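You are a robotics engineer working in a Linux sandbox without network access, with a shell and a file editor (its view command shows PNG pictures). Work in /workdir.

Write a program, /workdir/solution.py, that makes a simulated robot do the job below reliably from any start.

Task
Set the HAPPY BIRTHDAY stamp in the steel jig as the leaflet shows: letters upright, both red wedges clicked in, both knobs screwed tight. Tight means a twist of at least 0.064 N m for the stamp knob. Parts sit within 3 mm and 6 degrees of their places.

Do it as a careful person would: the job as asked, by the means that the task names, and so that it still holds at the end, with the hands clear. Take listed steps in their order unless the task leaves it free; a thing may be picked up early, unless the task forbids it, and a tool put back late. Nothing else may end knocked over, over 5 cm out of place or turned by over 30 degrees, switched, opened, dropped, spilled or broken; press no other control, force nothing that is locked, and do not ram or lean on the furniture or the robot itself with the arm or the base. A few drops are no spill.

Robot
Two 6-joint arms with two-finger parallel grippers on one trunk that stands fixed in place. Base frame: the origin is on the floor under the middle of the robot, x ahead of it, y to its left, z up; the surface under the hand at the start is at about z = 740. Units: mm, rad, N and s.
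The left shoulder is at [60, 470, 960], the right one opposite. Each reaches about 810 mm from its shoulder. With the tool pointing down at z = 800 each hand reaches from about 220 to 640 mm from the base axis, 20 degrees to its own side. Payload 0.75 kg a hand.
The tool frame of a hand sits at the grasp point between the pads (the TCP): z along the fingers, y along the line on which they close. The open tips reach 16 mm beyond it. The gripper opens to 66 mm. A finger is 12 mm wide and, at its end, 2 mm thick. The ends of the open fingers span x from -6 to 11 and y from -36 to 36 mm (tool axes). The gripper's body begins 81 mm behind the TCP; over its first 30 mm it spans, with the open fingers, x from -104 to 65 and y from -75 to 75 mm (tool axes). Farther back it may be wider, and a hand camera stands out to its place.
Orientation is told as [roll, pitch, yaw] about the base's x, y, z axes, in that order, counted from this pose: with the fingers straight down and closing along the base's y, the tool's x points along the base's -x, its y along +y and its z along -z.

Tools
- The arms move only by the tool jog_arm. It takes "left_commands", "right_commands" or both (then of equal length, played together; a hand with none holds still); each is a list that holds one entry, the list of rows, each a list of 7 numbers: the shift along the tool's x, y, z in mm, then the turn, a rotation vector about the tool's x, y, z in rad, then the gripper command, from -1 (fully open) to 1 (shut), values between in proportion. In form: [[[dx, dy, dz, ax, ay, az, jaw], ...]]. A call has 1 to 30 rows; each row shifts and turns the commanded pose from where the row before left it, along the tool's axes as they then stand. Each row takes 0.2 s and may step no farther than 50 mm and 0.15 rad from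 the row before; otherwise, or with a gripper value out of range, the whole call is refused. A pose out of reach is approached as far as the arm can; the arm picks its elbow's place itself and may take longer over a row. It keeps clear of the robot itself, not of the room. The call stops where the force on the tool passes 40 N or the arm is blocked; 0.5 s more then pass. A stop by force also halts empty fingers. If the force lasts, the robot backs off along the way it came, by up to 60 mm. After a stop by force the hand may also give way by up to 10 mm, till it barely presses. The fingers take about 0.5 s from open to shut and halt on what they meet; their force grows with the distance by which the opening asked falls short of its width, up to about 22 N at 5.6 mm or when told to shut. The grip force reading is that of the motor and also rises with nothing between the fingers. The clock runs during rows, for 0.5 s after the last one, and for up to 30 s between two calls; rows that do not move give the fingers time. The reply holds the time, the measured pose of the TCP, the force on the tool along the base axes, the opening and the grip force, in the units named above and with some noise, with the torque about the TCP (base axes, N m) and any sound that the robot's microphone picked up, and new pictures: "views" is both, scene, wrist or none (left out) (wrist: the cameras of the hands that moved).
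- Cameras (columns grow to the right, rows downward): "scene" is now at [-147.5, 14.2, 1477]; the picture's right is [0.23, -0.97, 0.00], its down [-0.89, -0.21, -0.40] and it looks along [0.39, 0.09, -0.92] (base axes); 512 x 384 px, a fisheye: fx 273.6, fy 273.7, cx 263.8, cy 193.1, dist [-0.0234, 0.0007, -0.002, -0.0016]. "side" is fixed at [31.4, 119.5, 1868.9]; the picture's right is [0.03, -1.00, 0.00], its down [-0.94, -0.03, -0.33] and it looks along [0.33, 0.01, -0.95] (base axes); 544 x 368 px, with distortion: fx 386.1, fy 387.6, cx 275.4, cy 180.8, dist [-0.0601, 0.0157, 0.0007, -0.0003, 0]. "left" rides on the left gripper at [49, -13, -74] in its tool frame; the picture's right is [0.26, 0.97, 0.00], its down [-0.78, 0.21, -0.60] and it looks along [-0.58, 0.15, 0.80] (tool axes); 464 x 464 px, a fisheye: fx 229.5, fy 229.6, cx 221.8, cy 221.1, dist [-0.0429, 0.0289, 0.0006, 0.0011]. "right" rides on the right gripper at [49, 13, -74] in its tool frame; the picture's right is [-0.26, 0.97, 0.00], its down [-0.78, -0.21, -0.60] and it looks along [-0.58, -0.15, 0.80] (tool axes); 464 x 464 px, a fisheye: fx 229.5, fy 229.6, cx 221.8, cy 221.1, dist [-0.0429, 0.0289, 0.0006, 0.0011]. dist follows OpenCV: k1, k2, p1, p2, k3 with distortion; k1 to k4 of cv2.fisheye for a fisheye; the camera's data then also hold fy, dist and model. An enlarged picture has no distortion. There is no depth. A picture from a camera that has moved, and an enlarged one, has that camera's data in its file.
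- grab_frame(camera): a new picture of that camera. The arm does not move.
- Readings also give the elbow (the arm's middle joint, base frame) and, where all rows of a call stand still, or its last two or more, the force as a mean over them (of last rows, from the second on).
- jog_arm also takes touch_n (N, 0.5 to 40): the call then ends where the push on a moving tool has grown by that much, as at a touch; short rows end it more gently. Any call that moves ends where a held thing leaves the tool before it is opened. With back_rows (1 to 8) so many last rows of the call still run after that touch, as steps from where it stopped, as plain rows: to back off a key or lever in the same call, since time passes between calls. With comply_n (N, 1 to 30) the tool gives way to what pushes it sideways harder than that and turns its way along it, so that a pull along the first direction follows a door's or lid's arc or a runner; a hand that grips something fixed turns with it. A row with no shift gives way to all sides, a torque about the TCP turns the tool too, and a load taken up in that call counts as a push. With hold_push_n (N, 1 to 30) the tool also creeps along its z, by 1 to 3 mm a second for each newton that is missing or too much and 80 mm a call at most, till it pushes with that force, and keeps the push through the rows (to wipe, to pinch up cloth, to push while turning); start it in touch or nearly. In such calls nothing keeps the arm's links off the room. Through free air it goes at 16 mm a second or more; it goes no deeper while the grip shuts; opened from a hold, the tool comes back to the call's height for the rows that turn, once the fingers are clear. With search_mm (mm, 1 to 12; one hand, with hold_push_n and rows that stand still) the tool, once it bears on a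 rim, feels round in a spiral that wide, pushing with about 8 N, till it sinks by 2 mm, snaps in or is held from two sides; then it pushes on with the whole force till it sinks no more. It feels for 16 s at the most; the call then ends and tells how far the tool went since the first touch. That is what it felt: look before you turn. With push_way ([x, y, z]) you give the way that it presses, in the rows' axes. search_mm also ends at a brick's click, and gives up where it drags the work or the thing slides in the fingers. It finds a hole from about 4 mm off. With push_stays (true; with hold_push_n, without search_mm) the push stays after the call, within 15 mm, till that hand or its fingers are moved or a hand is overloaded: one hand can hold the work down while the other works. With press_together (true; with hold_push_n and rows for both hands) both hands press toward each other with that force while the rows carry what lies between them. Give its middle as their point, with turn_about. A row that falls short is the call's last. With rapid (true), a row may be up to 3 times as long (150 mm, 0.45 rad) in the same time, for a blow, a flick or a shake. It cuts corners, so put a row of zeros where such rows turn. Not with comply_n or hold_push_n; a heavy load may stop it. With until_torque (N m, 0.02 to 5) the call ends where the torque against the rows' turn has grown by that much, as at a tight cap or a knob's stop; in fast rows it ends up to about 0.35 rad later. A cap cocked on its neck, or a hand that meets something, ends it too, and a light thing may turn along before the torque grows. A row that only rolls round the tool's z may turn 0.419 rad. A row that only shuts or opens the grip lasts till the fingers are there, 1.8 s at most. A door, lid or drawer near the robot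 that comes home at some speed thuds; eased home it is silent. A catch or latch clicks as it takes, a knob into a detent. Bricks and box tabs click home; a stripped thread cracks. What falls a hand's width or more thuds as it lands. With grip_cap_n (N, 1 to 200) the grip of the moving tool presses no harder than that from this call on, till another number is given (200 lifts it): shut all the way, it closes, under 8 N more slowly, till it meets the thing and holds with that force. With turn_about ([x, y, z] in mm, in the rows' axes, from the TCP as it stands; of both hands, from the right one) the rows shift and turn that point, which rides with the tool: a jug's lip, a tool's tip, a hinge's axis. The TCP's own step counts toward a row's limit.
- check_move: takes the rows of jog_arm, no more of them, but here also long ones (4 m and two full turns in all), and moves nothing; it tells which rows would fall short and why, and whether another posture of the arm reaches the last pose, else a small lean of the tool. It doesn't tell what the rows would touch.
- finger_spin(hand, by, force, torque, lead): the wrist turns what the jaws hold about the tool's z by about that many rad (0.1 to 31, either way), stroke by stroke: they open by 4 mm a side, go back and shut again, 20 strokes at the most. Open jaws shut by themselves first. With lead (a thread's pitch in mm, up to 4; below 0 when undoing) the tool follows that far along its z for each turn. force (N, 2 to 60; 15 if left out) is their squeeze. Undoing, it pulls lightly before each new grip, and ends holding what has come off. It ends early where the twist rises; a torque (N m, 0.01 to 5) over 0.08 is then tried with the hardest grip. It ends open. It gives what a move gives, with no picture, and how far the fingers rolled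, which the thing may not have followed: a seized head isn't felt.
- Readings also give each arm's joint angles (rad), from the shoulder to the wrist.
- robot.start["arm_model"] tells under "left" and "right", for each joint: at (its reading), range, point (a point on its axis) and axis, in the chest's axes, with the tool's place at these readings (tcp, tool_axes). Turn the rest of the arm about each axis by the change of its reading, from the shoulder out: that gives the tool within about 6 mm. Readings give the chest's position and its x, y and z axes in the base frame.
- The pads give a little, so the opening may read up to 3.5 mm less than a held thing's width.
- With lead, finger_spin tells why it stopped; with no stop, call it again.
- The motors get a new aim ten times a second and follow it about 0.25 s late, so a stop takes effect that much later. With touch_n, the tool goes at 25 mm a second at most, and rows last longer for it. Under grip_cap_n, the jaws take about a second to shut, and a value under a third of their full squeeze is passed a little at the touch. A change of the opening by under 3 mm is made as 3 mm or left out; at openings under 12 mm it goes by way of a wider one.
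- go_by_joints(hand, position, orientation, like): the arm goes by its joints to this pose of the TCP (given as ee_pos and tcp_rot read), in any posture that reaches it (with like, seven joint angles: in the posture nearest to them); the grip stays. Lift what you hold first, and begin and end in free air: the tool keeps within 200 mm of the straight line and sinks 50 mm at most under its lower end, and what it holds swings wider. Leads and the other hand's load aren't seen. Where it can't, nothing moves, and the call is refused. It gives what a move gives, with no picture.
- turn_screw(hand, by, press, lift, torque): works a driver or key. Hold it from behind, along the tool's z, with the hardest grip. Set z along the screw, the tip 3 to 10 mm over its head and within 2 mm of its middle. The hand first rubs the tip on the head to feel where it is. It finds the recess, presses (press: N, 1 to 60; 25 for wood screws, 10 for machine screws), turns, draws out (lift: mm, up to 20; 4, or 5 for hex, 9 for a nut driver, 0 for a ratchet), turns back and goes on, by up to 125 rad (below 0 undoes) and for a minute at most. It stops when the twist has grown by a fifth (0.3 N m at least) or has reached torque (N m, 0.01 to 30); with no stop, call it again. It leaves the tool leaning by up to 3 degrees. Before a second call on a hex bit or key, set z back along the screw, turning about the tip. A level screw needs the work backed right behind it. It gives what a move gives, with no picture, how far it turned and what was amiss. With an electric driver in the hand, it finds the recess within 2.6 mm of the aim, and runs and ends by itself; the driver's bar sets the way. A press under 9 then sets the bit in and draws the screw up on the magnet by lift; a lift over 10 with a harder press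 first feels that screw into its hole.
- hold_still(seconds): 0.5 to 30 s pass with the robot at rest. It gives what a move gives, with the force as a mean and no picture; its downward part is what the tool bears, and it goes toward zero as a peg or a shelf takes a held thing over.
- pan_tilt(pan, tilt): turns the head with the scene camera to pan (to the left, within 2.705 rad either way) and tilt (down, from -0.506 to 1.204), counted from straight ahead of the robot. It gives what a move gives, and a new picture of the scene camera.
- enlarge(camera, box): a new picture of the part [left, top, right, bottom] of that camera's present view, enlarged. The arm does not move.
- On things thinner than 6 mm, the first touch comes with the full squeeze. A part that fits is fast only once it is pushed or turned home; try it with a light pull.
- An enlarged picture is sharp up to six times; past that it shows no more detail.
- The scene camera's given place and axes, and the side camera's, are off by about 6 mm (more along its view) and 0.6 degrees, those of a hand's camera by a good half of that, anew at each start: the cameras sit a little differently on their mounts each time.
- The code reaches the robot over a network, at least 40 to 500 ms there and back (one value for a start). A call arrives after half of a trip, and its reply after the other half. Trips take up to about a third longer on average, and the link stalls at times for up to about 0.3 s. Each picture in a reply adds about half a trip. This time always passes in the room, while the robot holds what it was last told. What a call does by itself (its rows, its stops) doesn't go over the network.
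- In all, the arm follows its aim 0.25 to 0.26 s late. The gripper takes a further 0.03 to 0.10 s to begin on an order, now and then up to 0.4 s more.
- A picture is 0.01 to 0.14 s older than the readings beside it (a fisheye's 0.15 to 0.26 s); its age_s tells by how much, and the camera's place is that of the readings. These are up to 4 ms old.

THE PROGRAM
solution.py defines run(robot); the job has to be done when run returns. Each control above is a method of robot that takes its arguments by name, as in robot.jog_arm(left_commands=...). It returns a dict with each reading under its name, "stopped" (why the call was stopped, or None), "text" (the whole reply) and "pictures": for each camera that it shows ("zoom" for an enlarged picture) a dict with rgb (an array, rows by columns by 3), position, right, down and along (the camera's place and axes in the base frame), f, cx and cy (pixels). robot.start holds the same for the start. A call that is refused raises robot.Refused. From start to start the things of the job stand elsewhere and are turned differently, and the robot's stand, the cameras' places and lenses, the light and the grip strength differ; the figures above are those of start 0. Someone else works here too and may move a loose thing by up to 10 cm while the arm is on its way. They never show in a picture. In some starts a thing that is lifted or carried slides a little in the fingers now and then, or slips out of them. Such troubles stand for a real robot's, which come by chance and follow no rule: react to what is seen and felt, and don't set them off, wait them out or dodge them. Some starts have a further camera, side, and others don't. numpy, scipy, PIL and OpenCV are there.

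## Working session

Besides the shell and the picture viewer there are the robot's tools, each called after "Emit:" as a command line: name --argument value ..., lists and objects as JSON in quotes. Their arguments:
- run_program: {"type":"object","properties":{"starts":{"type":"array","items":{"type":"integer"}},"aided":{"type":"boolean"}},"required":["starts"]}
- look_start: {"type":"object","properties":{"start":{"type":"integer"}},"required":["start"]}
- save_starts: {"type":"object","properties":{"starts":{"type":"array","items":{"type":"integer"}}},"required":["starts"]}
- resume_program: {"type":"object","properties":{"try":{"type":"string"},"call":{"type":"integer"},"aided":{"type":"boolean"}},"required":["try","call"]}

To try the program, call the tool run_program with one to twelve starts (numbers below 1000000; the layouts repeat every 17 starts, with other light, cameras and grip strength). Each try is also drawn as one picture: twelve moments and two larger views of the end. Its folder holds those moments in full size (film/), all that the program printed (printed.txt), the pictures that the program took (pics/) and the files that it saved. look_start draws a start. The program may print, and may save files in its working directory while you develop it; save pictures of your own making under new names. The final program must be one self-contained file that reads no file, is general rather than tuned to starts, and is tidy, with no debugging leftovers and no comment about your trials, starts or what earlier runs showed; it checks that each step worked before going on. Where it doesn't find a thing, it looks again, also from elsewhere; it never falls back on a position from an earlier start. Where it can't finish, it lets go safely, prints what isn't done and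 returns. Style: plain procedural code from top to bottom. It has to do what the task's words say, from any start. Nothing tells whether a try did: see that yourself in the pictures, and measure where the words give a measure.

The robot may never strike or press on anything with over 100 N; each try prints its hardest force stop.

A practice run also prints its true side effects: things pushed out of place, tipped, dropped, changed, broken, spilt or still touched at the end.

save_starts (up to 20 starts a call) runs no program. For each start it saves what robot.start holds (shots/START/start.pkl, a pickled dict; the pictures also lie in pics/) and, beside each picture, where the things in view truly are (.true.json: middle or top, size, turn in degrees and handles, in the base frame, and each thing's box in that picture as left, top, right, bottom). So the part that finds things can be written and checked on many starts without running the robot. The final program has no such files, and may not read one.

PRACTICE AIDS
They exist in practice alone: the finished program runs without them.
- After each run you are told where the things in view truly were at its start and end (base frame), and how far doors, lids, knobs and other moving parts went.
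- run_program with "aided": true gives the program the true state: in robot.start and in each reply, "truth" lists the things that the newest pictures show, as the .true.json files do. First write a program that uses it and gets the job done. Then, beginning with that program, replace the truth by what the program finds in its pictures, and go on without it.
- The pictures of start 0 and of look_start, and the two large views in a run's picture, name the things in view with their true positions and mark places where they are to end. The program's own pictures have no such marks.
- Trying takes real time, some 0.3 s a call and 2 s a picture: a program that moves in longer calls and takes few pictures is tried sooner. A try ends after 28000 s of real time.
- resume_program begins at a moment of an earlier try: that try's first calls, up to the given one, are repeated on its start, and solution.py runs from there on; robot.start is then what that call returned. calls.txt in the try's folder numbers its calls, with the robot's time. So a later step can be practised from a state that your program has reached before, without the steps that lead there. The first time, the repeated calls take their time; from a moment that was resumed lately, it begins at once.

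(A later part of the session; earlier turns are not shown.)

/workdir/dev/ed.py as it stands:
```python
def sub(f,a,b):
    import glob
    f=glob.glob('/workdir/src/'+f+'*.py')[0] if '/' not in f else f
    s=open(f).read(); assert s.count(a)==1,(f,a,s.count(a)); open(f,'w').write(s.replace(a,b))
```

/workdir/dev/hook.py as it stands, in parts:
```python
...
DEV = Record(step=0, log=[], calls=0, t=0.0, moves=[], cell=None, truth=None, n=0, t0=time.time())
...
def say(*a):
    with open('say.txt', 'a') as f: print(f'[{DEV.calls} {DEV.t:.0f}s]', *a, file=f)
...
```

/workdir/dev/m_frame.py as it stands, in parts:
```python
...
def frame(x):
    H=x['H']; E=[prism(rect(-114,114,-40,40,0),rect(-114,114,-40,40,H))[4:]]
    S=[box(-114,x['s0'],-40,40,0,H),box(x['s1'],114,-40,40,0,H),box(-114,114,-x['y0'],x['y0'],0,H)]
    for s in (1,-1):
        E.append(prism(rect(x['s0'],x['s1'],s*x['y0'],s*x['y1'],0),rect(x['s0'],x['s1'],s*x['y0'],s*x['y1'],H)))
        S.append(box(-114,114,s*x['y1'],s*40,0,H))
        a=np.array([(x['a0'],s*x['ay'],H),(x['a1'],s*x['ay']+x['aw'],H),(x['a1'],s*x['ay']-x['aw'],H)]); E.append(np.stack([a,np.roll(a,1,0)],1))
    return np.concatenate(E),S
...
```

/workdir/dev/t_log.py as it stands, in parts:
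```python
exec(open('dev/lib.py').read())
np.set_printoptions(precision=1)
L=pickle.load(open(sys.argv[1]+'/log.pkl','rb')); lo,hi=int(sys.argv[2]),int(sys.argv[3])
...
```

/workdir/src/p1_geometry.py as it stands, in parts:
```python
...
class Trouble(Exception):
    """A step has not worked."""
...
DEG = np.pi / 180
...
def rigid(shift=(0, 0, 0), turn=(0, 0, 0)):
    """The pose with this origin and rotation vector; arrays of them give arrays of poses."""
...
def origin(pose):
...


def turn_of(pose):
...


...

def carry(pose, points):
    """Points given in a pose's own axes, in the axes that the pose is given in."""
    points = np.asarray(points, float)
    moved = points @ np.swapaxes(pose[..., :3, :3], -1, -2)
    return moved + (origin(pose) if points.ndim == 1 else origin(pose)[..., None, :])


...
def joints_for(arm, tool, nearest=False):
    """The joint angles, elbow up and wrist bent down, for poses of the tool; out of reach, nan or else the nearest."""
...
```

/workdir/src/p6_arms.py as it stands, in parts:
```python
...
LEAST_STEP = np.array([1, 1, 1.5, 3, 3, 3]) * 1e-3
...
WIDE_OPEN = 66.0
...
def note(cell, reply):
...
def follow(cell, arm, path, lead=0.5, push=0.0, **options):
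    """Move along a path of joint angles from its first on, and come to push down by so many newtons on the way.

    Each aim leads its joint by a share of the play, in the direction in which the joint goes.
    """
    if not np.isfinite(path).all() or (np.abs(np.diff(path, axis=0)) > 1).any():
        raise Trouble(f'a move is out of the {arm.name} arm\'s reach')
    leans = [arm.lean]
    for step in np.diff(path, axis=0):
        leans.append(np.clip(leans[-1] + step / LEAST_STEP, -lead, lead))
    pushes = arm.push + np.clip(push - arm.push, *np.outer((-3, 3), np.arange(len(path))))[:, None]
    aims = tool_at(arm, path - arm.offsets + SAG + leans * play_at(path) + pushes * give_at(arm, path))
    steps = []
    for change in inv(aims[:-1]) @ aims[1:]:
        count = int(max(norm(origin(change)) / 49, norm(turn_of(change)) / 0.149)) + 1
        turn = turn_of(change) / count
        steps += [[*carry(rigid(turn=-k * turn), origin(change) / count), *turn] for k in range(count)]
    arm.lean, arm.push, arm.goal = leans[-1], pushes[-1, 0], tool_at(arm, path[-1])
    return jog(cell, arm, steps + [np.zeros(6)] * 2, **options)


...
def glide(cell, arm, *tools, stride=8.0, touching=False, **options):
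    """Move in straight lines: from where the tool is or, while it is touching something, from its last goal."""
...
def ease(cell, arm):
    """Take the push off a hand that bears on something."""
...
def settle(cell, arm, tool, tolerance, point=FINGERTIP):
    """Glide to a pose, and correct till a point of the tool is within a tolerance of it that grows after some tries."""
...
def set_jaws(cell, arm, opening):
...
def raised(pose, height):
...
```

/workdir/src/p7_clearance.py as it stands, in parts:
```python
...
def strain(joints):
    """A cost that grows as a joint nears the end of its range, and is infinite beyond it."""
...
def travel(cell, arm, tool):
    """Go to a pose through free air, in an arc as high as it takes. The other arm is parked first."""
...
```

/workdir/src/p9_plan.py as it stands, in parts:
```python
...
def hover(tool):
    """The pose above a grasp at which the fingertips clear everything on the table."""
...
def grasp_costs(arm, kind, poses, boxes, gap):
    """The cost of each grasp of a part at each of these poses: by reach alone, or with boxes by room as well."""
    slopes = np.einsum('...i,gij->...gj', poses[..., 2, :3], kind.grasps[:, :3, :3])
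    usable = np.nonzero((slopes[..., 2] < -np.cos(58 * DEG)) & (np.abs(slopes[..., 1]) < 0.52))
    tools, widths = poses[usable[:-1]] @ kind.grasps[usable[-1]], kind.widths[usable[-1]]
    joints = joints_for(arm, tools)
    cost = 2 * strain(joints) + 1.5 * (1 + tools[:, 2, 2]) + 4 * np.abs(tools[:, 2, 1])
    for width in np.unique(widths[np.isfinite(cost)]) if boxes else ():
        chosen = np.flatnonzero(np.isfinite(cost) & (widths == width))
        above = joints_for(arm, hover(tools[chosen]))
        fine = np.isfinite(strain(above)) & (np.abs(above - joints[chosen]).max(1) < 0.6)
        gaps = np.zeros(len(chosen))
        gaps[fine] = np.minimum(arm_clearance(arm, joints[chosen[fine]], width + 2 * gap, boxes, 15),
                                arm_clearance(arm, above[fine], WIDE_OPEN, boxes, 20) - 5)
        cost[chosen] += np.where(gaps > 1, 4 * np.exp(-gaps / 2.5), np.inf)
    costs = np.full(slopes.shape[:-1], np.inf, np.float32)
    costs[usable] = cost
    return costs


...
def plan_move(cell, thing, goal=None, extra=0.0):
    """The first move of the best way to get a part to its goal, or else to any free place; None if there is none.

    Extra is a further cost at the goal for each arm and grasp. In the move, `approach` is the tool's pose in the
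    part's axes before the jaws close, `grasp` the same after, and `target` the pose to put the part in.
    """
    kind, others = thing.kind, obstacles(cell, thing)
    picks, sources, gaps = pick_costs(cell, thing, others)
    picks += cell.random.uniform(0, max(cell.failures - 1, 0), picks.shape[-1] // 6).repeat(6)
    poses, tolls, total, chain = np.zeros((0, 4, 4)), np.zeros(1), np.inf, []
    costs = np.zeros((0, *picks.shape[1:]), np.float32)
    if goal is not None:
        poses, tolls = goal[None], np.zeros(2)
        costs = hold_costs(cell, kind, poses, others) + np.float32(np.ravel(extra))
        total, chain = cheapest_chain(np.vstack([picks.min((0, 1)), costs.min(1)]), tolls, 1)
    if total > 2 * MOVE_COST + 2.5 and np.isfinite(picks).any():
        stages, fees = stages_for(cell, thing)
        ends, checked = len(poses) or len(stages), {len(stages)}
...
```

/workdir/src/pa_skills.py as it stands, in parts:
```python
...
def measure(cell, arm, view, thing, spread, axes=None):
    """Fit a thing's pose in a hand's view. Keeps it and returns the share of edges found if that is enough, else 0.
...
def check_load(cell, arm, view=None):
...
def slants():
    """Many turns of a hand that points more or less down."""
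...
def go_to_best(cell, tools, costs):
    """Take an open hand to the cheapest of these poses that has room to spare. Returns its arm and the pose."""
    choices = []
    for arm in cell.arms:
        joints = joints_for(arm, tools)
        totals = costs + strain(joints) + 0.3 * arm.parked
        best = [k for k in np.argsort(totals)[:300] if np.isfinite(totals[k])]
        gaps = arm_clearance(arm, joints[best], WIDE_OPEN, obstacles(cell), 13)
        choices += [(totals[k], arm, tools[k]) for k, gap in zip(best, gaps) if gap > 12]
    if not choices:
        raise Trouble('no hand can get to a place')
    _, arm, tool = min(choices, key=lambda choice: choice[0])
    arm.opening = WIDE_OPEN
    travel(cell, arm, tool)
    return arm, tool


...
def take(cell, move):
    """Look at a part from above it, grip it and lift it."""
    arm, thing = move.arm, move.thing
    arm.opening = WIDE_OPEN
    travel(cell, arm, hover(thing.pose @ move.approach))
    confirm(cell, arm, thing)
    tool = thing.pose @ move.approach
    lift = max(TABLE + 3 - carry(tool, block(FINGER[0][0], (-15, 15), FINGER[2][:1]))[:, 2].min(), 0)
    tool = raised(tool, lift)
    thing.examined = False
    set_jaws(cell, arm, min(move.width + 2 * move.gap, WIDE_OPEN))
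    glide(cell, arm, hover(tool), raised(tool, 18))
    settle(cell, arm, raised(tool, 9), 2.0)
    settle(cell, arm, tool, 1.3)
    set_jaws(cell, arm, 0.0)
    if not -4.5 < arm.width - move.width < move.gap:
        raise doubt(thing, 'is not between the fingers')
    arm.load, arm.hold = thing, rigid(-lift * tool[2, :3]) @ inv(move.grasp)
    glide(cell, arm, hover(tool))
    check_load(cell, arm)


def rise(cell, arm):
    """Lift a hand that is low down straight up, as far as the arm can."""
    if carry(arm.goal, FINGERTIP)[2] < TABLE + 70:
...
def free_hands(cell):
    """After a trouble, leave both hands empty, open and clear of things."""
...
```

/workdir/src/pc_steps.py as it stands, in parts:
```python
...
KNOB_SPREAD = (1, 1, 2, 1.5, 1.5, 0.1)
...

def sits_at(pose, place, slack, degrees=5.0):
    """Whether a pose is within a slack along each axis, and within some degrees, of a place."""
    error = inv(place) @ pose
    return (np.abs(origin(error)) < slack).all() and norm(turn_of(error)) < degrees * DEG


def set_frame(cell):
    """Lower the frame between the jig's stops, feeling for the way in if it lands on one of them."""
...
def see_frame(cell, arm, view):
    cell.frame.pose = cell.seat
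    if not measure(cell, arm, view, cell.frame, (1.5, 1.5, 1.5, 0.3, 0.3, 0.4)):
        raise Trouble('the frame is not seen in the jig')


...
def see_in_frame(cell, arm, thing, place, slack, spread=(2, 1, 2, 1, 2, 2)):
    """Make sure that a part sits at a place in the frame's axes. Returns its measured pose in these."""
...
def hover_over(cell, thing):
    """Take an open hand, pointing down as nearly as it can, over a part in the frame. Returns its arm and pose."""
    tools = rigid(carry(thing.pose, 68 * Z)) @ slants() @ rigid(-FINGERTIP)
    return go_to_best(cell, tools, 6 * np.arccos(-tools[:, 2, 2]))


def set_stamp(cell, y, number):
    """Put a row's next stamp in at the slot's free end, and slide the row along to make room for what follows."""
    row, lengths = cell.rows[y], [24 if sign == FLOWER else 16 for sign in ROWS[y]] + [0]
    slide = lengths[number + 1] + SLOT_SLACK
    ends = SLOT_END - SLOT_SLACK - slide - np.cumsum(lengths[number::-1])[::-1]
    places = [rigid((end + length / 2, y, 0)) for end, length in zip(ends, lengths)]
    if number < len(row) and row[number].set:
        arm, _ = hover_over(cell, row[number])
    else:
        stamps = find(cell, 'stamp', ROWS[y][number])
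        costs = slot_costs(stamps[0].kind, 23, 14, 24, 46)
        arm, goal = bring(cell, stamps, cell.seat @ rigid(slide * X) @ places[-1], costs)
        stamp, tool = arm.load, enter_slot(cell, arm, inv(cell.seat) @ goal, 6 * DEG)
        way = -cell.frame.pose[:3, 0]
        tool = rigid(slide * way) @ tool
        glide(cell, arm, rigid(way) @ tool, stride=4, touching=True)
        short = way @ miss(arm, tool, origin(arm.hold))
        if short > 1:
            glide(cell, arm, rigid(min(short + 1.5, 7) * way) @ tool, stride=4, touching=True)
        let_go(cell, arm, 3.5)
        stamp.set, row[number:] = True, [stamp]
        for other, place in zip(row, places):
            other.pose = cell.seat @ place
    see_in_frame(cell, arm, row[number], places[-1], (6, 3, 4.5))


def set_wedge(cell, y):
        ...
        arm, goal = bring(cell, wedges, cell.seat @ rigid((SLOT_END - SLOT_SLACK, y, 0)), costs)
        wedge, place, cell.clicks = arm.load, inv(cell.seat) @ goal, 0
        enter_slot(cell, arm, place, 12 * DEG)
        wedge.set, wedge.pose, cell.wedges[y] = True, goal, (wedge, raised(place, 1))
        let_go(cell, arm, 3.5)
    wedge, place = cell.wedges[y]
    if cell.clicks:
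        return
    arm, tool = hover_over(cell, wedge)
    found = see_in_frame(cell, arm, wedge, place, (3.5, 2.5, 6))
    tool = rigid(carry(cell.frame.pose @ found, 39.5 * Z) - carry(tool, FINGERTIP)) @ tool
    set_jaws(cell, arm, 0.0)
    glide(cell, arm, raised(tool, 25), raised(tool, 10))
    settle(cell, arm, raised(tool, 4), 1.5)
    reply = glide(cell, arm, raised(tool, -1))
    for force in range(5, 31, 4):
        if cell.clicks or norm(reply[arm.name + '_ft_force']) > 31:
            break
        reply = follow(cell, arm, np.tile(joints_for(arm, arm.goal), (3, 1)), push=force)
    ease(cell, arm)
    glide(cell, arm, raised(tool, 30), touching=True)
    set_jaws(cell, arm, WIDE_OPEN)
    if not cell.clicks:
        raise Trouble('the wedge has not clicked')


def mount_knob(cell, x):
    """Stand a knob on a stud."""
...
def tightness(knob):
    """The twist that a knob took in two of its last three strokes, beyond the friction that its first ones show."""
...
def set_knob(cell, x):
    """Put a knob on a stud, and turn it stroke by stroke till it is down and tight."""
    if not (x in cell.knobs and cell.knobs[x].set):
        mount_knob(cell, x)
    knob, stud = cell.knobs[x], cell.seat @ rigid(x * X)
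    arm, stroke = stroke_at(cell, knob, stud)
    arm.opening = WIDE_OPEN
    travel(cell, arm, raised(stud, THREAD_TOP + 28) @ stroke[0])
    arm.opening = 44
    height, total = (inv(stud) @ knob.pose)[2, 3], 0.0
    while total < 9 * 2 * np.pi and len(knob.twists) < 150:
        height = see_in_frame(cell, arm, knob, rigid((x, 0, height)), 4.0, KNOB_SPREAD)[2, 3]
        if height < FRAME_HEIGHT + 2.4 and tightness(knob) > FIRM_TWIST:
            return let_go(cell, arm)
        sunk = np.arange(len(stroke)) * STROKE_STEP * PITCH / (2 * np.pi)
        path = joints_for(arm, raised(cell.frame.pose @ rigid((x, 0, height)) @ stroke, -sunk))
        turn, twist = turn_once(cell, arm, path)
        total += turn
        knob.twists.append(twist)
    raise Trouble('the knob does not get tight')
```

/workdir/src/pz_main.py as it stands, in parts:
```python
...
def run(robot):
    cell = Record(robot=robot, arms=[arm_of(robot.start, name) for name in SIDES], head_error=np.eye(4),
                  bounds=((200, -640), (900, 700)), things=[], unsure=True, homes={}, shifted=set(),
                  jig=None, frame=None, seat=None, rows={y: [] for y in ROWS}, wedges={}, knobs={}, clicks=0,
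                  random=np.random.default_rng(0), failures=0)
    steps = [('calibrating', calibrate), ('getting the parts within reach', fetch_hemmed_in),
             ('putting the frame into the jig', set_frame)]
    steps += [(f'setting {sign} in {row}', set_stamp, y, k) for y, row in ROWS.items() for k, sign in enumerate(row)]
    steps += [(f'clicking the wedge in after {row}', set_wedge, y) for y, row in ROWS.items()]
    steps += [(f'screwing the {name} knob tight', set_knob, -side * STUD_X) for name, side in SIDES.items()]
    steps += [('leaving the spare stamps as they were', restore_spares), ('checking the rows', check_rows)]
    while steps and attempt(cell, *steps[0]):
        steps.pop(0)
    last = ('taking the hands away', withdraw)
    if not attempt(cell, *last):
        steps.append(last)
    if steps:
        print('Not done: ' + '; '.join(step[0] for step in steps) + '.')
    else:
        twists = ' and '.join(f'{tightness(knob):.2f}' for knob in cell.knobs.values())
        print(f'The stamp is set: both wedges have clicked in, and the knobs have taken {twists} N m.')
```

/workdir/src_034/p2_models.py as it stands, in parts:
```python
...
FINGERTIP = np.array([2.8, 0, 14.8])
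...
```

```bash
cd /workdir && cat dev/t_twist.py; python3 dev/t_twist.py 'runs/040*' | cut -c1-220; sed -n 1,58p src/p1_geometry.py; cat dev/hook.py dev/hook2.py | head -150
```

```text
import re,glob,sys,numpy as np,os
np.set_printoptions(suppress=True,precision=2,linewidth=200)
free=[];fs=[];hs=[]
for run in sorted(sum([glob.glob(a) for a in sys.argv[1:]],[])):
    f=run+'/say.txt' if os.path.exists(run+'/say.txt') else run+'/printed.txt'
    K=[];stop=False
    for l in open(f):
        if 'STEP' in l and 'set_knob' in l: K.append([]); off=0; last=0
        if 'STROKE' in l: off=K[-1][-1][1] if K[-1] else 0; arm=l.split()[3][0]
        if 'torque grew' in l: stop=True
        m=re.search(r'height (\S+) turned (\S+) twist (\S+)',l)
        if m:
            h,t,w=map(float,m.groups())
            if t>0: K[-1].append((h,t+off,w,stop))
            stop=False
    out=[]
    for k in K:
        k=np.array(k)
        if not len(k): continue
        a=k[k[:,1]<36.5]; b=k[k[:,1]>=38.0][:12]
        base=np.median(a[:,2]); free+=list(a[:,2]-base); fs+=list(a[:,3]); hs+=list(k[:60,0]-np.maximum(22.55-k[:60,1]/6.283,16.45))
        out.append(f'base {base:.2f} max {a[:,2].max()-base:.2f} stops {int(a[:,3].sum())}/{len(a)} tight {b[:5,2]-base} {int(b[:,3].sum())}/{len(b)}')
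    print(run[5:],*out,sep=' | ')
print('free',np.percentile(free,[1,5,50,95,99,99.9]),np.mean(fs),'height err',np.percentile(hs,[0.1,1,5,50,95,99,99.9]))
040_start193 | base 0.04 max 0.04 stops 0/14 tight [0.19 0.17] 2/2 | base 0.02 max 0.07 stops 1/15 tight [0.21 0.26] 2/2
040_start194 | base 0.03 max 0.04 stops 0/21 tight [0.28] 1/1 | base 0.03 max 0.07 stops 2/15 tight [0.22] 1/1
040_start195 | base 0.05 max 0.21 stops 6/17 tight [] 0/0 | base 0.08 max 0.04 stops 0/14 tight [0.32 0.07 0.12] 3/3
040_start196 | base 0.03 max 0.08 stops 0/22 tight [0.23 0.23] 2/2 | base 0.03 max 0.03 stops 4/17 tight [0.23] 1/1
040_start197 | base 0.04 max 0.03 stops 1/15 tight [0.22] 1/1 | base 0.07 max 0.04 stops 0/14 tight [0.32 0.27] 2/2
040_start198 | base -0.01 max 0.08 stops 0/30 tight [0.09 0.19] 2/2 | base 0.04 max 0.05 stops 0/14 tight [0.21 0.29] 2/2
040_start199 | base 0.03 max 0.07 stops 1/15 tight [0.22 0.3 ] 2/2 | base 0.05 max 0.05 stops 1/15 tight [0.28] 1/1
040_start200 | base 0.03 max 0.08 stops 0/14 tight [0.2  0.12] 2/2 | base 0.04 max 0.04 stops 1/14 tight [0.14] 1/1
040_start201 | base 0.06 max 0.04 stops 0/14 tight [0.09 0.11] 2/2 | base 0.06 max 0.07 stops 0/14 tight [0.15 0.12] 2/2
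040_start202 | base 0.04 max 0.01 stops 0/14 tight [0.18 0.26] 2/2 | base 0.03 max 0.08 stops 4/16 tight [0.15] 1/1
040_start203 | base 0.00 max 0.05 stops 0/28 tight [0.21 0.13] 1/2 | base 0.01 max 0.08 stops 0/14 tight [0.14 0.14] 2/2
040_start204 | base 0.03 max 0.06 stops 0/14 tight [0.28 0.28] 2/2 | base 0.08 max 0.02 stops 0/14 tight [0.27 0.11] 2/2
free [-0.07 -0.05  0.    0.05  0.08  0.2 ] 0.0532994923857868 height err [-1.6  -0.84 -0.64 -0.15  0.22  0.35  0.41]
"""Sets the HAPPY BIRTHDAY stamp in its steel jig, in the order that the leaflet gives.

The head camera finds the parts, and the stamps serve as landmarks for calibrating cameras and joints.
Each part is measured again by a hand camera before it is gripped, while it is held and once it is placed.
Units are mm, rad, N and s. A pose is a 4 x 4 matrix in the base frame unless it is said otherwise.
"""
import itertools
from collections import Counter

import cv2
import numpy as np
from numpy.linalg import inv, norm
from scipy import ndimage
from scipy.optimize import least_squares
from scipy.spatial import ConvexHull
from scipy.spatial.transform import Rotation


class Record:
    """A bundle of named values."""

    def __init__(self, **values):
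        vars(self).update(values)


class Trouble(Exception):
    """A step has not worked."""


# ---------------------------------------------------------------- poses and cameras

X, Y, Z = np.eye(3)
DEG = np.pi / 180
TABLE = 740.0


def rigid(shift=(0, 0, 0), turn=(0, 0, 0)):
    """The pose with this origin and rotation vector; arrays of them give arrays of poses."""
    shift, turn = np.broadcast_arrays(np.asarray(shift, float), np.asarray(turn, float))
    pose = np.zeros(shift.shape[:-1] + (4, 4))
    if turn.size:
        pose[..., :3, :3] = Rotation.from_rotvec(turn.reshape(-1, 3).copy()).as_matrix().reshape(turn.shape + (3,))
    pose[..., :3, 3] = shift
    pose[..., 3, 3] = 1
    return pose


def about(axis, angle):
    return rigid(turn=np.multiply.outer(angle, axis))


def origin(pose):
    return pose[..., :3, 3]


def turn_of(pose):
    return Rotation.from_matrix(pose[..., :3, :3]).as_rotvec()



# ======== development hook
import pickle, time, traceback, copy
np.set_printoptions(suppress=True, linewidth=220, precision=2)
DEV = Record(step=0, log=[], calls=0, t=0.0, moves=[], cell=None, truth=None, n=0, t0=time.time())
class _Spy:
    def __init__(s, robot): s.r = robot; s.start = robot.start; s.Refused = robot.Refused
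    def __getattr__(s, name):
        f = getattr(s.r, name)
        def g(**kw):
            DEV.calls += 1
            r = f(**kw)
            DEV.t = r.get('time_s', DEV.t)
            if r.get('truth'): DEV.truth = r['truth']
            if name not in ('enlarge', 'grab_frame'): DEV.log.append((DEV.calls, name, kw, {k: v for k, v in r.items() if k not in ('pictures', 'text', 'truth')}))
            odd = [l for l in r['text'].split('\n') if not l.startswith(('stops so far', 'time_s', 'left_', 'right_', 'chest', 'head pan', 'left joints', 'right joints'))]
            if name not in ('enlarge', 'grab_frame', 'pan_tilt') and (odd or r['stopped']): say('REPLY', name, {k: v for k, v in kw.items() if 'commands' not in k}, r['stopped'], odd)
            return r
        return g
def say(*a):
    with open('say.txt', 'a') as f: print(f'[{DEV.calls} {DEV.t:.0f}s]', *a, file=f)
def _wrap(name, after=None, before=None):
    f = globals().get(name)
    if f is None: return
    def g(*a, **k):
        b = before(*a, **k) if before else None
        r = f(*a, **k)
        if after: after(r, b, *a, **k)
        return r
    globals()[name] = g
def _keep(name, x):
    with open(name, 'wb') as f: _P(f).dump(x)
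def _state(cell):
    return {k: v for k, v in vars(cell).items() if k != 'robot'}
def _adjust_before(cell, head, shots, fingers, stamps, reach):
    if reach == 50: _keep('cal.pkl', (_state(cell), head, shots, fingers, stamps, DEV.truth0))
_wrap('adjust', lambda r, b, cell, *a: say('adjust', a[-1], r, *[(arm.offsets / DEG, origin(inv(arm.nominal_mount) @ arm.mount), turn_of(inv(arm.nominal_mount) @ arm.mount) / DEG) for arm in cell.arms]) if a[-1] == 4 else None, _adjust_before)
_wrap('follow', lambda r, b, cell, arm, path, *a, **k: DEV.moves.append((arm.name, DEV.calls, *b, path[-1].copy(), arm.joints.copy(), arm.lean.copy(), len(path), bool(k), bool(arm.load))), lambda cell, arm, path, *a, **k: (arm.joints.copy(), arm.lean.copy()))
def _surveyed(r, b, view, *a):
    things = r
    say('survey', {k: sum(t.kind.name == k for t in things) for k in ('leaflet', 'jig', 'frame', 'wedge', 'knob')}, ''.join(sorted((t.sign or '?') + ('' if upright(t) else '_') for t in things if t.kind.name == 'stamp')), [(t.kind.name, t.sign, middle_of(t).round()) for t in things if t.kind in STAMPS and not (t.sign and upright(t))])
    if DEV.truth:
        c = np.array([middle_of(t)[:2] for t in things])
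        e = np.array([c[norm(c - t['centre'][:2], axis=1).argmin()] - t['centre'][:2] for t in DEV.truth if 'centre' in t])
        say('  vs truth', np.median(e, 0), np.sort(norm(e, axis=1))[-4:])
    _draw(view, [(t.kind.shape, t.pose) for t in things], [], 'survey')
_wrap('survey', _surveyed)
def _draw(view, items, screens, tag):
    im = (255 * (view.rgb[..., ::-1] / 255.) ** 0.75).astype(np.uint8).copy()
    for k, (shape, pose) in enumerate(items):
        for u in project(view, carry(pose, shape.points[edges_in_view(view, shape, pose, list(screens))])):
            cv2.circle(im, tuple(np.round(u * 16).astype(int)), 18, (0, 255, 255), -1, cv2.LINE_AA, 4)
    DEV.n += 1
    cv2.imwrite(f'v{DEV.calls:04d}_{DEV.n:03d}_{tag}.jpg', im, [cv2.IMWRITE_JPEG_QUALITY, 88])
_wrap('head_view', before=lambda cell: setattr(DEV, 'cell', cell))
import io, base64, zlib
_KINDS = dict(L=LETTER_STAMP, F=FLOWER_STAMP, FRAME=FRAME, WEDGE=WEDGE, KNOB=KNOB, JIG=JIG, LEAFLET=LEAFLET)
_KINDS['Record'] = Record
class _P(pickle.Pickler):
    def persistent_id(s, o): return next((k for k, v in _KINDS.items() if v is o), None)
    def reducer_override(s, o): return (Record, (), vars(o)) if isinstance(o, Record) else NotImplemented
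class _U(pickle.Unpickler):
    def persistent_load(s, k): return _KINDS[k]
    def find_class(s, m, n): return Record if n == 'SimpleNamespace' else super().find_class(m, n)
def _dump(cell):
    for arm in cell.arms: arm.lens.rgb = np.zeros(arm.lens.rgb.shape, np.uint8)
    b = io.BytesIO(); _P(b).dump((DEV.step, DEV.calls, _state(cell))); return zlib.compress(b.getvalue())
RESUME = None #RESUME
if RESUME:
    RESUME = _U(io.BytesIO(zlib.decompress(base64.b64decode(RESUME)))).load()
    arm_of = lambda *a: None
_attempt = attempt
def attempt(cell, name, step, *a):
    DEV.step += 1
    if RESUME:
        if DEV.step < RESUME[0]: return True
        if DEV.step == RESUME[0]:
            vars(cell).update(RESUME[2]); DEV.calls = RESUME[1]; DEV.cell = cell
            for arm in cell.arms: vars(arm).setdefault('push', 0.0)
            if 'experiment' in globals():
                experiment(cell); raise SystemError('experiment over')
    open('ck%04d_%02d.bin' % (DEV.calls, DEV.step), 'wb').write(_dump(cell))
    say('STEP', DEV.step, step.__name__, *a)
    def logged(*b):
        try: return step(*b)
        except Exception as e:
            say('TROUBLE', e, '' if isinstance(e, Trouble) else traceback.format_exc()); raise
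    return _attempt(cell, name, logged, *a)
exec(open('/workdir/dev/hook2.py').read())
_run = run
def run(robot):
    DEV.truth0 = robot.start.get('truth')
    try:
        _run(_Spy(robot))
    except Exception:
        traceback.print_exc(file=__import__('sys').stdout)
    finally:
        say('end; real %.0f s' % (time.time() - DEV.t0))
        _keep('moves.pkl', DEV.moves); _keep('log.pkl', DEV.log)
        if DEV.cell:
            DEV.step += 1; open('ck%04d_%02d.bin' % (DEV.calls, DEV.step), 'wb').write(_dump(DEV.cell))
_fit = fit
def fit(views, shape, pose, spread, axes=None, screens=()):
    r = _fit(views, shape, pose, spread, axes, screens)
    DEV.fit = (views, shape, pose, spread, axes, screens, r)
    return r
def _measured(ok, b, cell, arm, view, thing, spread, axes=None):
    _, shape, pose, _, _, screens, (p, share) = DEV.fit
    A = np.eye(3) if axes is None else axes[:3, :3]
    tag = thing.kind.name + (thing.sign or '').replace('*', 'f') + ('H' if thing is arm.load else '')
    say('  fit', arm.name[0], tag, 'share %.2f' % share, (carry(p, shape.middle) - carry(pose, shape.middle)) @ A, turn_of(p @ inv(pose)) @ A / DEG, 'z %.1f w %.1f' % (p[2, 3] - TABLE, arm.width))
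    _draw(view, [(shape, p)], screens, tag)
    _keep(f'f{DEV.calls:04d}_{DEV.n:03d}.pkl', (cv2.imencode('.png', view.rgb)[1], {k: v for k, v in vars(view).items() if k != 'rgb'}, thing.kind.name, thing.sign, pose, spread, axes, screens, p, share))
_wrap('measure', _measured)
def _planned(m, b, cell, thing, *a):
    say('PLAN', thing.kind.name, thing.sign, origin(thing.pose)[:2].round(), m and (m.arm.name, 'tilt %.0f' % (np.arccos(-(thing.pose @ m.approach)[2, 2]) / DEG), m.width, round(float(m.gap), 1), bool(m.last), origin(m.target)[:2].round(), round(float(m.cost), 1)))
_wrap('plan_move', _planned)
_wrap('settle', lambda r, b, cell, arm, tool, tol, point=FINGERTIP: say('    settle', DEV.calls - b, miss(arm, tool, point), turn_of(tool @ inv(arm.tool)) / DEG) if DEV.calls - b > 3 else None, lambda *a: DEV.calls)
_wrap('glide', lambda r, b, cell, arm, *tools, **k: say('    glide', len(tools), 'miss', miss(arm, tools[-1], origin(arm.hold)), turn_of(tools[-1] @ inv(arm.tool)) / DEG, r[arm.name + '_ft_force']) if arm.load and (len(tools) > 2 or k.get('touching')) else None)
def _posed(r, b, cell, views, thing):
    say('  POSE', r[0].name, 'share %.2f' % r[2], carry(r[1], r[0].shape.middle), 'was', middle_of(thing), 'axes z', r[1][2, :3], 'cpu %.0f' % (time.process_time() - b))
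    for view in views: _draw(view, [(r[0].shape, r[1])], screens_near(cell, thing), 'pose')
    _keep(f'e{DEV.calls:04d}.pkl', (_state(cell), views, thing, r))
_wrap('pose_in', _posed, lambda *a: time.process_time())
_wrap('read_stamp', lambda r, b, cell, stamp, views: say('  READ', stamp.sign, '%.2f' % stamp.lead, stamp.pose[2, :3]))
_wrap('put_aside', before=lambda cell, arm: say('  ASIDE', arm.load.kind.name))
_wrap('make_room', before=lambda cell, thing: say('  MAKE ROOM', thing.kind.name, thing.sign))

_free_hands = free_hands
def free_hands(cell):
    try: return _free_hands(cell)
    except Exception as e:
        say('TROUBLE in free_hands', e, '' if isinstance(e, Trouble) else traceback.format_exc()); raise
DEV.turned, DEV.twist = 0.0, 0.0
def _stroked(r, b, cell, knob, stud):
    DEV.turned, DEV.twist = 0.0, 0.0
    say('STROKE', r[0].name, len(r[1]), np.arccos(min(1, -r[1][0, 2, 2])) / DEG)
_wrap('stroke_at', _stroked)
def _turned(r, b, *a): DEV.turned += r[0]; DEV.twist = r[1]
_wrap('turn_once', _turned)
def _in_frame(found, b, cell, arm, thing, place, *a):
    say('  IN FRAME', origin(found) - origin(place), turn_of(inv(place) @ found) / DEG)
    if thing.kind is KNOB and thing.set: say('  height %.2f turned %.1f twist %.2f' % (found[2, 3], DEV.turned, DEV.twist))
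_wrap('see_in_frame', _in_frame)
_wrap('feel_round', lambda r, b, cell, arm, tool, radius: say('  LOWER', radius) if arm.load.kind is FRAME else None)
_wrap('follow', lambda r, b, cell, arm, path, **k: say('PRESS', k['push'], r[arm.name + '_ft_force']) if k.get('push', 0) > 4 else None)
```

```bash
cd /workdir && cp -r src /tmp/src_040 && cat > /tmp/e1.py <<'EOF'
exec(open('dev/ed.py').read())
# shoulder is not led upward while the hand pushes down
sub('p6', '''    Each aim leads its joint by a share of the play, in the direction in which the joint goes.
    """''', '''    Each aim leads its joint by a share of the play, in the direction in which the joint goes. For a push, the
    shoulder is not led upward, so that the hand never pulls on what it holds.
    """''')
sub('p6', '''    leans = [arm.lean]
    for step in np.diff(path, axis=0):
        leans.append(np.clip(leans[-1] + step / LEAST_STEP, -lead, lead))
''', '''    leans, least = [arm.lean], -lead * np.array([1, push == 0, 1, 1, 1, 1])
    for step in np.diff(path, axis=0):
        leans.append(np.clip(leans[-1] + step / LEAST_STEP, least, lead))
''')
# sits_at for stacks of poses
sub('pc', '''def sits_at(pose, place, slack, degrees=5.0):
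    """Whether a pose is within a slack along each axis, and within some degrees, of a place."""
    error = inv(place) @ pose
    return (np.abs(origin(error)) < slack).all() and norm(turn_of(error)) < degrees * DEG


''', '')
sub('p1', '''def carry(pose, points):''', '''def sits_at(pose, place, slack, degrees=5.0):
    """Whether a pose is within a slack along each axis, and within some degrees, of a place."""
    error = inv(place) @ pose
    return (np.abs(origin(error)) < slack).all(-1) & (np.einsum('...ii', error) > 2 + 2 * np.cos(degrees * DEG))


def carry(pose, points):''')
# failure memory
sub('p9', '''    picks += cell.random.uniform(0, max(cell.failures - 1, 0), picks.shape[-1] // 6).repeat(6)
''', '''    for tried in cell.tried:
        picks += 2 * np.tile(sits_at(thing.pose @ kind.twins[:, None] @ kind.grasps, tried, 25, 22), 2)
''')
sub('p9', '''    Extra is a further cost at the goal for each arm and grasp. In the move, `approach` is the tool's pose in the
    part's axes before the jaws close, `grasp` the same after, and `target` the pose to put the part in.
''', '''    Extra is a further cost at the goal for each arm and grasp; grasps like those tried in vain cost more as well.
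    In the move, `approach` is the tool's pose in the part's axes before the jaws close, `grasp` the same after, and
    `target` the pose to put the part in.
''')
sub('p9', '''    cost = 2 * strain(joints) + 1.5 * (1 + tools[:, 2, 2]) + 4 * np.abs(tools[:, 2, 1])
''', '''    straightness = np.fmax(0.75 - joints[:, 2], 0)
    cost = 2 * strain(joints) + 6 * straightness + 1.5 * (1 + tools[:, 2, 2]) + 4 * np.abs(tools[:, 2, 1])
''')
sub('pa', '''    arm.opening = WIDE_OPEN
    travel(cell, arm, hover(thing.pose @ move.approach))
''', '''    cell.tried.append(thing.pose @ move.approach)
    arm.opening = WIDE_OPEN
    travel(cell, arm, hover(thing.pose @ move.approach))
''')
sub('pa', '''    glide(cell, arm, hover(tool))
    check_load(cell, arm)


def rise''', '''    glide(cell, arm, hover(tool))
    check_load(cell, arm)
    cell.tried.pop()


def rise''')
sub('pz', "random=np.random.default_rng(0), failures=0)", "random=np.random.default_rng(0), failures=0, tried=[])")
# pressing
sub('pc', '''    arm, tool = hover_over(cell, wedge)
    found = see_in_frame(cell, arm, wedge, place, (3.5, 2.5, 6))
    tool = rigid(carry(cell.frame.pose @ found, 39.5 * Z) - carry(tool, FINGERTIP)) @ tool
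    set_jaws(cell, arm, 0.0)
    glide(cell, arm, raised(tool, 25), raised(tool, 10))
    settle(cell, arm, raised(tool, 4), 1.5)
    reply = glide(cell, arm, raised(tool, -1))
    for force in range(5, 31, 4):
        if cell.clicks or norm(reply[arm.name + '_ft_force']) > 31:
            break
        reply = follow(cell, arm, np.tile(joints_for(arm, arm.goal), (3, 1)), push=force)
    ease(cell, arm)
    glide(cell, arm, raised(tool, 30), touching=True)
    set_jaws(cell, arm, WIDE_OPEN)
    if not cell.clicks:
''', '''    arm, tool = hover_over(cell, wedge)
    found = see_in_frame(cell, arm, wedge, place, (3.5, 2.5, 6))
    press(cell, arm, tool, carry(cell.frame.pose @ found, 39.5 * Z), 30)
    if not cell.clicks:
''')
sub('pc', '''def set_stamp(cell, y, number):''', '''def press(cell, arm, tool, point, most):
    """Press on a point with the shut fingers of a hand that is over it, up to some force or till something clicks."""
    tool, cell.clicks = rigid(point - carry(tool, FINGERTIP)) @ tool, 0
    set_jaws(cell, arm, 0.0)
    glide(cell, arm, raised(tool, 25), raised(tool, 10))
    settle(cell, arm, raised(tool, 4), 1.5)
    reply = glide(cell, arm, raised(tool, -1))
    for force in range(5, most, 4):
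        if cell.clicks or norm(reply[arm.name + '_ft_force']) > 31:
            break
        reply = follow(cell, arm, np.tile(joints_for(arm, arm.goal), (3, 1)), push=force)
    ease(cell, arm)
    glide(cell, arm, raised(tool, 30), touching=True)
    set_jaws(cell, arm, WIDE_OPEN)


def set_stamp(cell, y, number):''')
sub('pc', '''    tools = rigid(carry(thing.pose, 68 * Z)) @ slants()''', '''    tools = rigid(carry(thing.pose, 68 * Z)) @ slants()''')
sub('pc', '''    if not measure(cell, arm, view, cell.frame, (1.5, 1.5, 1.5, 0.3, 0.3, 0.4)):
        raise Trouble('the frame is not seen in the jig')
''', '''    seen = measure(cell, arm, view, cell.frame, (1.5, 1.5, 1.5, 0.3, 0.3, 0.4))
    if not (seen and sits_at(cell.frame.pose, cell.seat, (6, 6, 4))):
        raise Trouble('the frame is not seen in the jig')
''')
sub('pc', '''    """Put a knob on a stud, and turn it stroke by stroke till it is down and tight."""
    if not (x in cell.knobs and cell.knobs[x].set):
        mount_knob(cell, x)
''', '''    """Put a knob on a stud, and turn it stroke by stroke till it is down and tight.

    When the work is taken up again, a press on the knob first seats the frame, in case the hand has raised it.
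    """
    if x in cell.knobs and cell.knobs[x].set:
        press(cell, *hover_over(cell, cell.knobs[x]), carry(cell.knobs[x].pose, 46 * Z), 10)
    else:
        mount_knob(cell, x)
''')
EOF
python3 /tmp/e1.py && grep -n "cell.failures\|cell.random" src/*.py; cat dev/build.sh; ls runs/040_start195/ck*; ls runs/040_start19[46]/ck*_2[12].bin runs/040_start198/ck*_0[45].bin runs/040_start198/ck*_2[12].bin
```

```text
src/p9_plan.py:68:    random, count = cell.random, 12000
src/pb_search.py:133:        side = cell.random.uniform(0, 2 * np.pi)
src/pc_steps.py:70:    if thing.set and cell.failures < 2:
src/pz_main.py:30:    for cell.failures in range(8):
src/pz_main.py:32:            if cell.failures:
#!/bin/bash
# usage: build.sh [checkpoint.bin [experiment.py]]
cd /workdir
python3 - "$@" <<'P'
import glob,sys,base64
s=''.join(open(f).read() for f in sorted(glob.glob('src/p*.py')))
h=open('dev/hook.py').read().replace("exec(open('/workdir/dev/hook2.py').read())",open('dev/hook2.py').read())
if len(sys.argv)>1: h=h.replace("RESUME = None #RESUME","RESUME = %r"%base64.b64encode(open(sys.argv[1],'rb').read()))
if len(sys.argv)>2: h+=open(sys.argv[2]).read()
open('solution.py','w').write(s+h)
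compile(s+h,'solution.py','exec')
P
runs/040_start195/ck0000_01.bin
runs/040_start195/ck0076_02.bin
runs/040_start195/ck0083_03.bin
runs/040_start195/ck0116_04.bin
runs/040_start195/ck0140_05.bin
runs/040_start195/ck0180_06.bin
runs/040_start195/ck0202_07.bin
runs/040_start195/ck0262_08.bin
runs/040_start195/ck0309_09.bin
runs/040_start195/ck0339_10.bin
runs/040_start195/ck0362_11.bin
runs/040_start195/ck0412_12.bin
runs/040_start195/ck0438_13.bin
runs/040_start195/ck0486_14.bin
runs/040_start195/ck0529_15.bin
runs/040_start195/ck0576_16.bin
runs/040_start195/ck0626_17.bin
runs/040_start195/ck0669_18.bin
runs/040_start195/ck0717_19.bin
runs/040_start195/ck0790_20.bin
runs/040_start195/ck0842_21.bin
runs/040_start195/ck1045_22.bin
runs/040_start195/ck1214_23.bin
runs/040_start195/ck1222_24.bin
runs/040_start195/ck1229_25.bin
runs/040_start195/ck1229_26.bin
runs/040_start194/ck0831_21.bin
runs/040_start194/ck1047_22.bin
runs/040_start196/ck0944_21.bin
runs/040_start196/ck1182_22.bin
runs/040_start198/ck0155_04.bin
runs/040_start198/ck0402_05.bin
runs/040_start198/ck1039_21.bin
runs/040_start198/ck1352_22.bin
```

```bash
cd /workdir && cat > dev/x_lifted.py <<'EOF'

def experiment(cell):
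    DEV.calls = 920
    arm = cell.arms[1]; arm.opening = 44; arm.lean = np.zeros(6); arm.push = 0.0
    note(cell, cell.robot.start); arm.goal = arm.tool
    x = list(cell.knobs)[0]; knob = cell.knobs[x]
    knob.pose = cell.seat @ rigid((x, 0, 20)); knob.twists = knob.twists[:5]
    try: see_in_frame(cell, arm, knob, rigid((x, 0, 20)), 4.0, KNOB_SPREAD)
    except Trouble as e: say('TROUBLE', e)
    free_hands(cell)
    set_knob(cell, x)
    say('tight', tightness(knob))
EOF
dev/build.sh runs/040_start195/ck1045_22.bin dev/x_lifted.py
```

```text
(no output)
```

Emit:
resume_program --try "040_start195" --call 920

```text
start 195: the program ran to its end; ended at 2189 s after 14 calls; force stops 0; side effects: stamp knob1 is still touched; picture: runs/041_start195/film.png
truly, at the start (base frame, mm): stamp frame middle [738.0, -458.0, 754.0], turned -19.0 degrees; flower stamp middle [412.0, 47.0, 758.0], turned -71.0 degrees; letter h stamp middle [424.0, -336.0, 758.0], turned 29.0 degrees; letter a stamp middle [632.0, -257.0, 758.0], turned 14.0 degrees; letter p stamp middle [380.0, 331.0, 758.0], turned 19.0 degrees; letter p stamp middle [625.0, 263.0, 758.0], turned -1.0 degrees; letter y stamp middle [465.0, 157.0, 758.0], turned -93.0 degrees; flower stamp middle [524.0, -206.0, 758.0], turned -26.0 degrees; letter b stamp middle [564.0, 4.0, 758.0], turned 90.0 degrees; letter i stamp middle [280.0, -7.0, 758.0], turned 146.0 degrees; letter r stamp middle [565.0, 80.0, 758.0], turned 179.0 degrees; letter t stamp middle [461.0, 262.0, 758.0], turned -137.0 degrees; letter h stamp middle [630.0, -138.0, 758.0], turned -9.0 degrees; letter d stamp middle [519.0, 125.0, 758.0], turned -30.0 degrees; letter a stamp middle [337.0, -78.0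, 758.0], turned 13.0 degrees; letter y stamp middle [279.0, 124.0, 758.0], turned -83.0 degrees
truly, at the end (base frame, mm): stamp frame middle [453.0, -129.0, 766.0], turned -91.0 degrees; flower stamp middle [473.0, -176.0, 766.0], turned -91.0 degrees; letter h stamp middle [474.0, -92.0, 766.0], turned -91.0 degrees; letter a stamp middle [432.0, -163.0, 766.0], turned -91.0 degrees; letter p stamp middle [474.0, -124.0, 766.0], turned -91.0 degrees; letter p stamp middle [474.0, -140.0, 766.0], turned -91.0 degrees; letter y stamp middle [431.0, -179.0, 766.0], turned -91.0 degrees; flower stamp middle [474.0, -72.0, 766.0], turned 89.0 degrees; letter b stamp middle [432.0, -67.0, 766.0], turned -90.0 degrees; letter i stamp middle [432.0, -83.0, 766.0], turned -90.0 degrees; letter r stamp middle [432.0, -99.0, 766.0], turned -90.0 degrees; letter t stamp middle [432.0, -115.0, 766.0], turned -90.0 degrees; letter h stamp middle [432.0, -131.0, 766.0], turned -90.0 degrees; letter d stamp middle [432.0, -147.0, 766.0], turned -91.0 degrees; letter a stamp middle [474.0, -108.0, 766.0], turned -91.0 degrees; letter y stamp middle [474.0, -156.0, 766.0], turned -91.0 degrees
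Traceback (most recent call last):
  File "solution.py", line 2208, in run
    _run(_Spy(robot))
    ~~~~^^^^^^^^^^^^^
  File "solution.py", line 2059, in run
    while steps and attempt(cell, *steps[0]):
                    ~~~~~~~^^^^^^^^^^^^^^^^^
  File "solution.py", line 2150, in attempt
    experiment(cell); raise SystemError('experiment over')
    ~~~~~~~~~~^^^^^^
  File "solution.py", line 2226, in experiment
    set_knob(cell, x)
    ~~~~~~~~^^^^^^^^^
  File "solution.py", line 1988, in set_knob
    press(cell, *hover_over(cell, cell.knobs[x]), carry(cell.knobs[x].pose, 46 * Z), 10)
    ~~~~~^^^^^^^^^^^^^^^^^^^^^^^^^^^^^^^^^^^^^^^^^^^^^^^^^^^^^^^^^^^^^^^^^^^^^^^^^^^^^^^
  File "solution.py", line 1841, in press
    settle(cell, arm, raised(tool, 4), 1.5)
    ~~~~~~^^^^^^^^^^^^^^^^^^^^^^^^^^^^^^^^^
  File "solution.py", line 2096, in g
    r = f(*a, **k)
  File "solution.py", line 817, in settle
    raise Trouble(f'the {arm.name} hand does not get where it is sent')
<run_path>.Trouble: the right hand does not get where it is sent
```

```bash
cd /workdir && cat runs/041_start195/say.txt | cut -c1-170; python3 dev/t_log.py runs/041_start195 0 2000 | cut -c1-150
```

```text
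[921 0s]   fit r frame share 0.34 [-0.18  0.   -0.02] [ 0.03 -0.   -0.45] z 7.9 w 44.4
[921 0s] TROUBLE the frame is not seen in the jig
[934 2188s] end; real 584 s
922 2150.8 r 3 aim+ [-0.1  0.5  0.3] moved [451.9 -36.1 819.5] z 819.5 F [0.7, 0.4, -3.9] w 44.4  
923 2152.3 r 4 aim+ [0. 0. 0.] moved [0.  0.5 0.7] z 820.2 F [2.2, 1.7, -3.0] w 44.4  
924 2154.3 r 6 aim+ [ 1.8  2.1 39.2] moved [ 0.1  0.  29.9] z 850.1 F [-0.1, -0.5, -6.5] w 44.4  
925 2156.4 r 4 aim+ [0. 0. 0.] moved [0.5 0.2 2.8] z 852.9 F [11.8, 12.0, -3.1] w 66.0  
926 2163.3 r 30 aim+ [ 3.1  0.9 25.3] moved [ 1.7  2.3 29.1] z 882.0 F [16.1, 18.3, 0.4] w 66.0  
927 2170.3 r 30 aim+ [ 0. -2. -1.] moved [-0.6 -2.  -1.1] z 880.9 F [-0.9, -0.9, -5.2] w 66.0  
928 2177.1 r 30 aim+ [-0. -2. -1.] moved [ 0.4 -2.8  1.8] z 882.7 F [-0.3, -0.2, -5.0] w 66.0  
929 2180.3 r 12 aim+ [ -6.7  -7.8 -54. ] moved [ -3.8  -4.9 -33.4] z 849.3 F [-13.7, -15.4, -0.1] w 66.0  
930 2182.3 r 4 aim+ [0. 0. 0.] moved [-0.1 -0.2 -0.4] z 848.9 F [-15.6, -16.6, -1.0] w 0.0  
931 2184.1 r 5 aim+ [  2.8   0.8 -10.9] moved [ 3.1  1.6 -8.4] z 840.5 F [3.7, 4.3, 4.4] w 0.0  
932 2185.7 r 4 aim+ [-1.3  0.1 -8.5] moved [ 0.  -0.2 -3.8] z 836.7 F [-12.1, -12.8, 5.5] w 0.0  
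933 2187.0 r 3 aim+ [-1.2  0.3 -4.6] moved [0.6 0.6 0. ] z 836.7 F [3.3, 3.8, 13.0] w 0.0  
934 2188.4 r 3 aim+ [-2.3  0.1 -4.6] moved [ 0.   0.1 -0.1] z 836.6 F [8.4, 6.9, 17.6] w 0.0  
```

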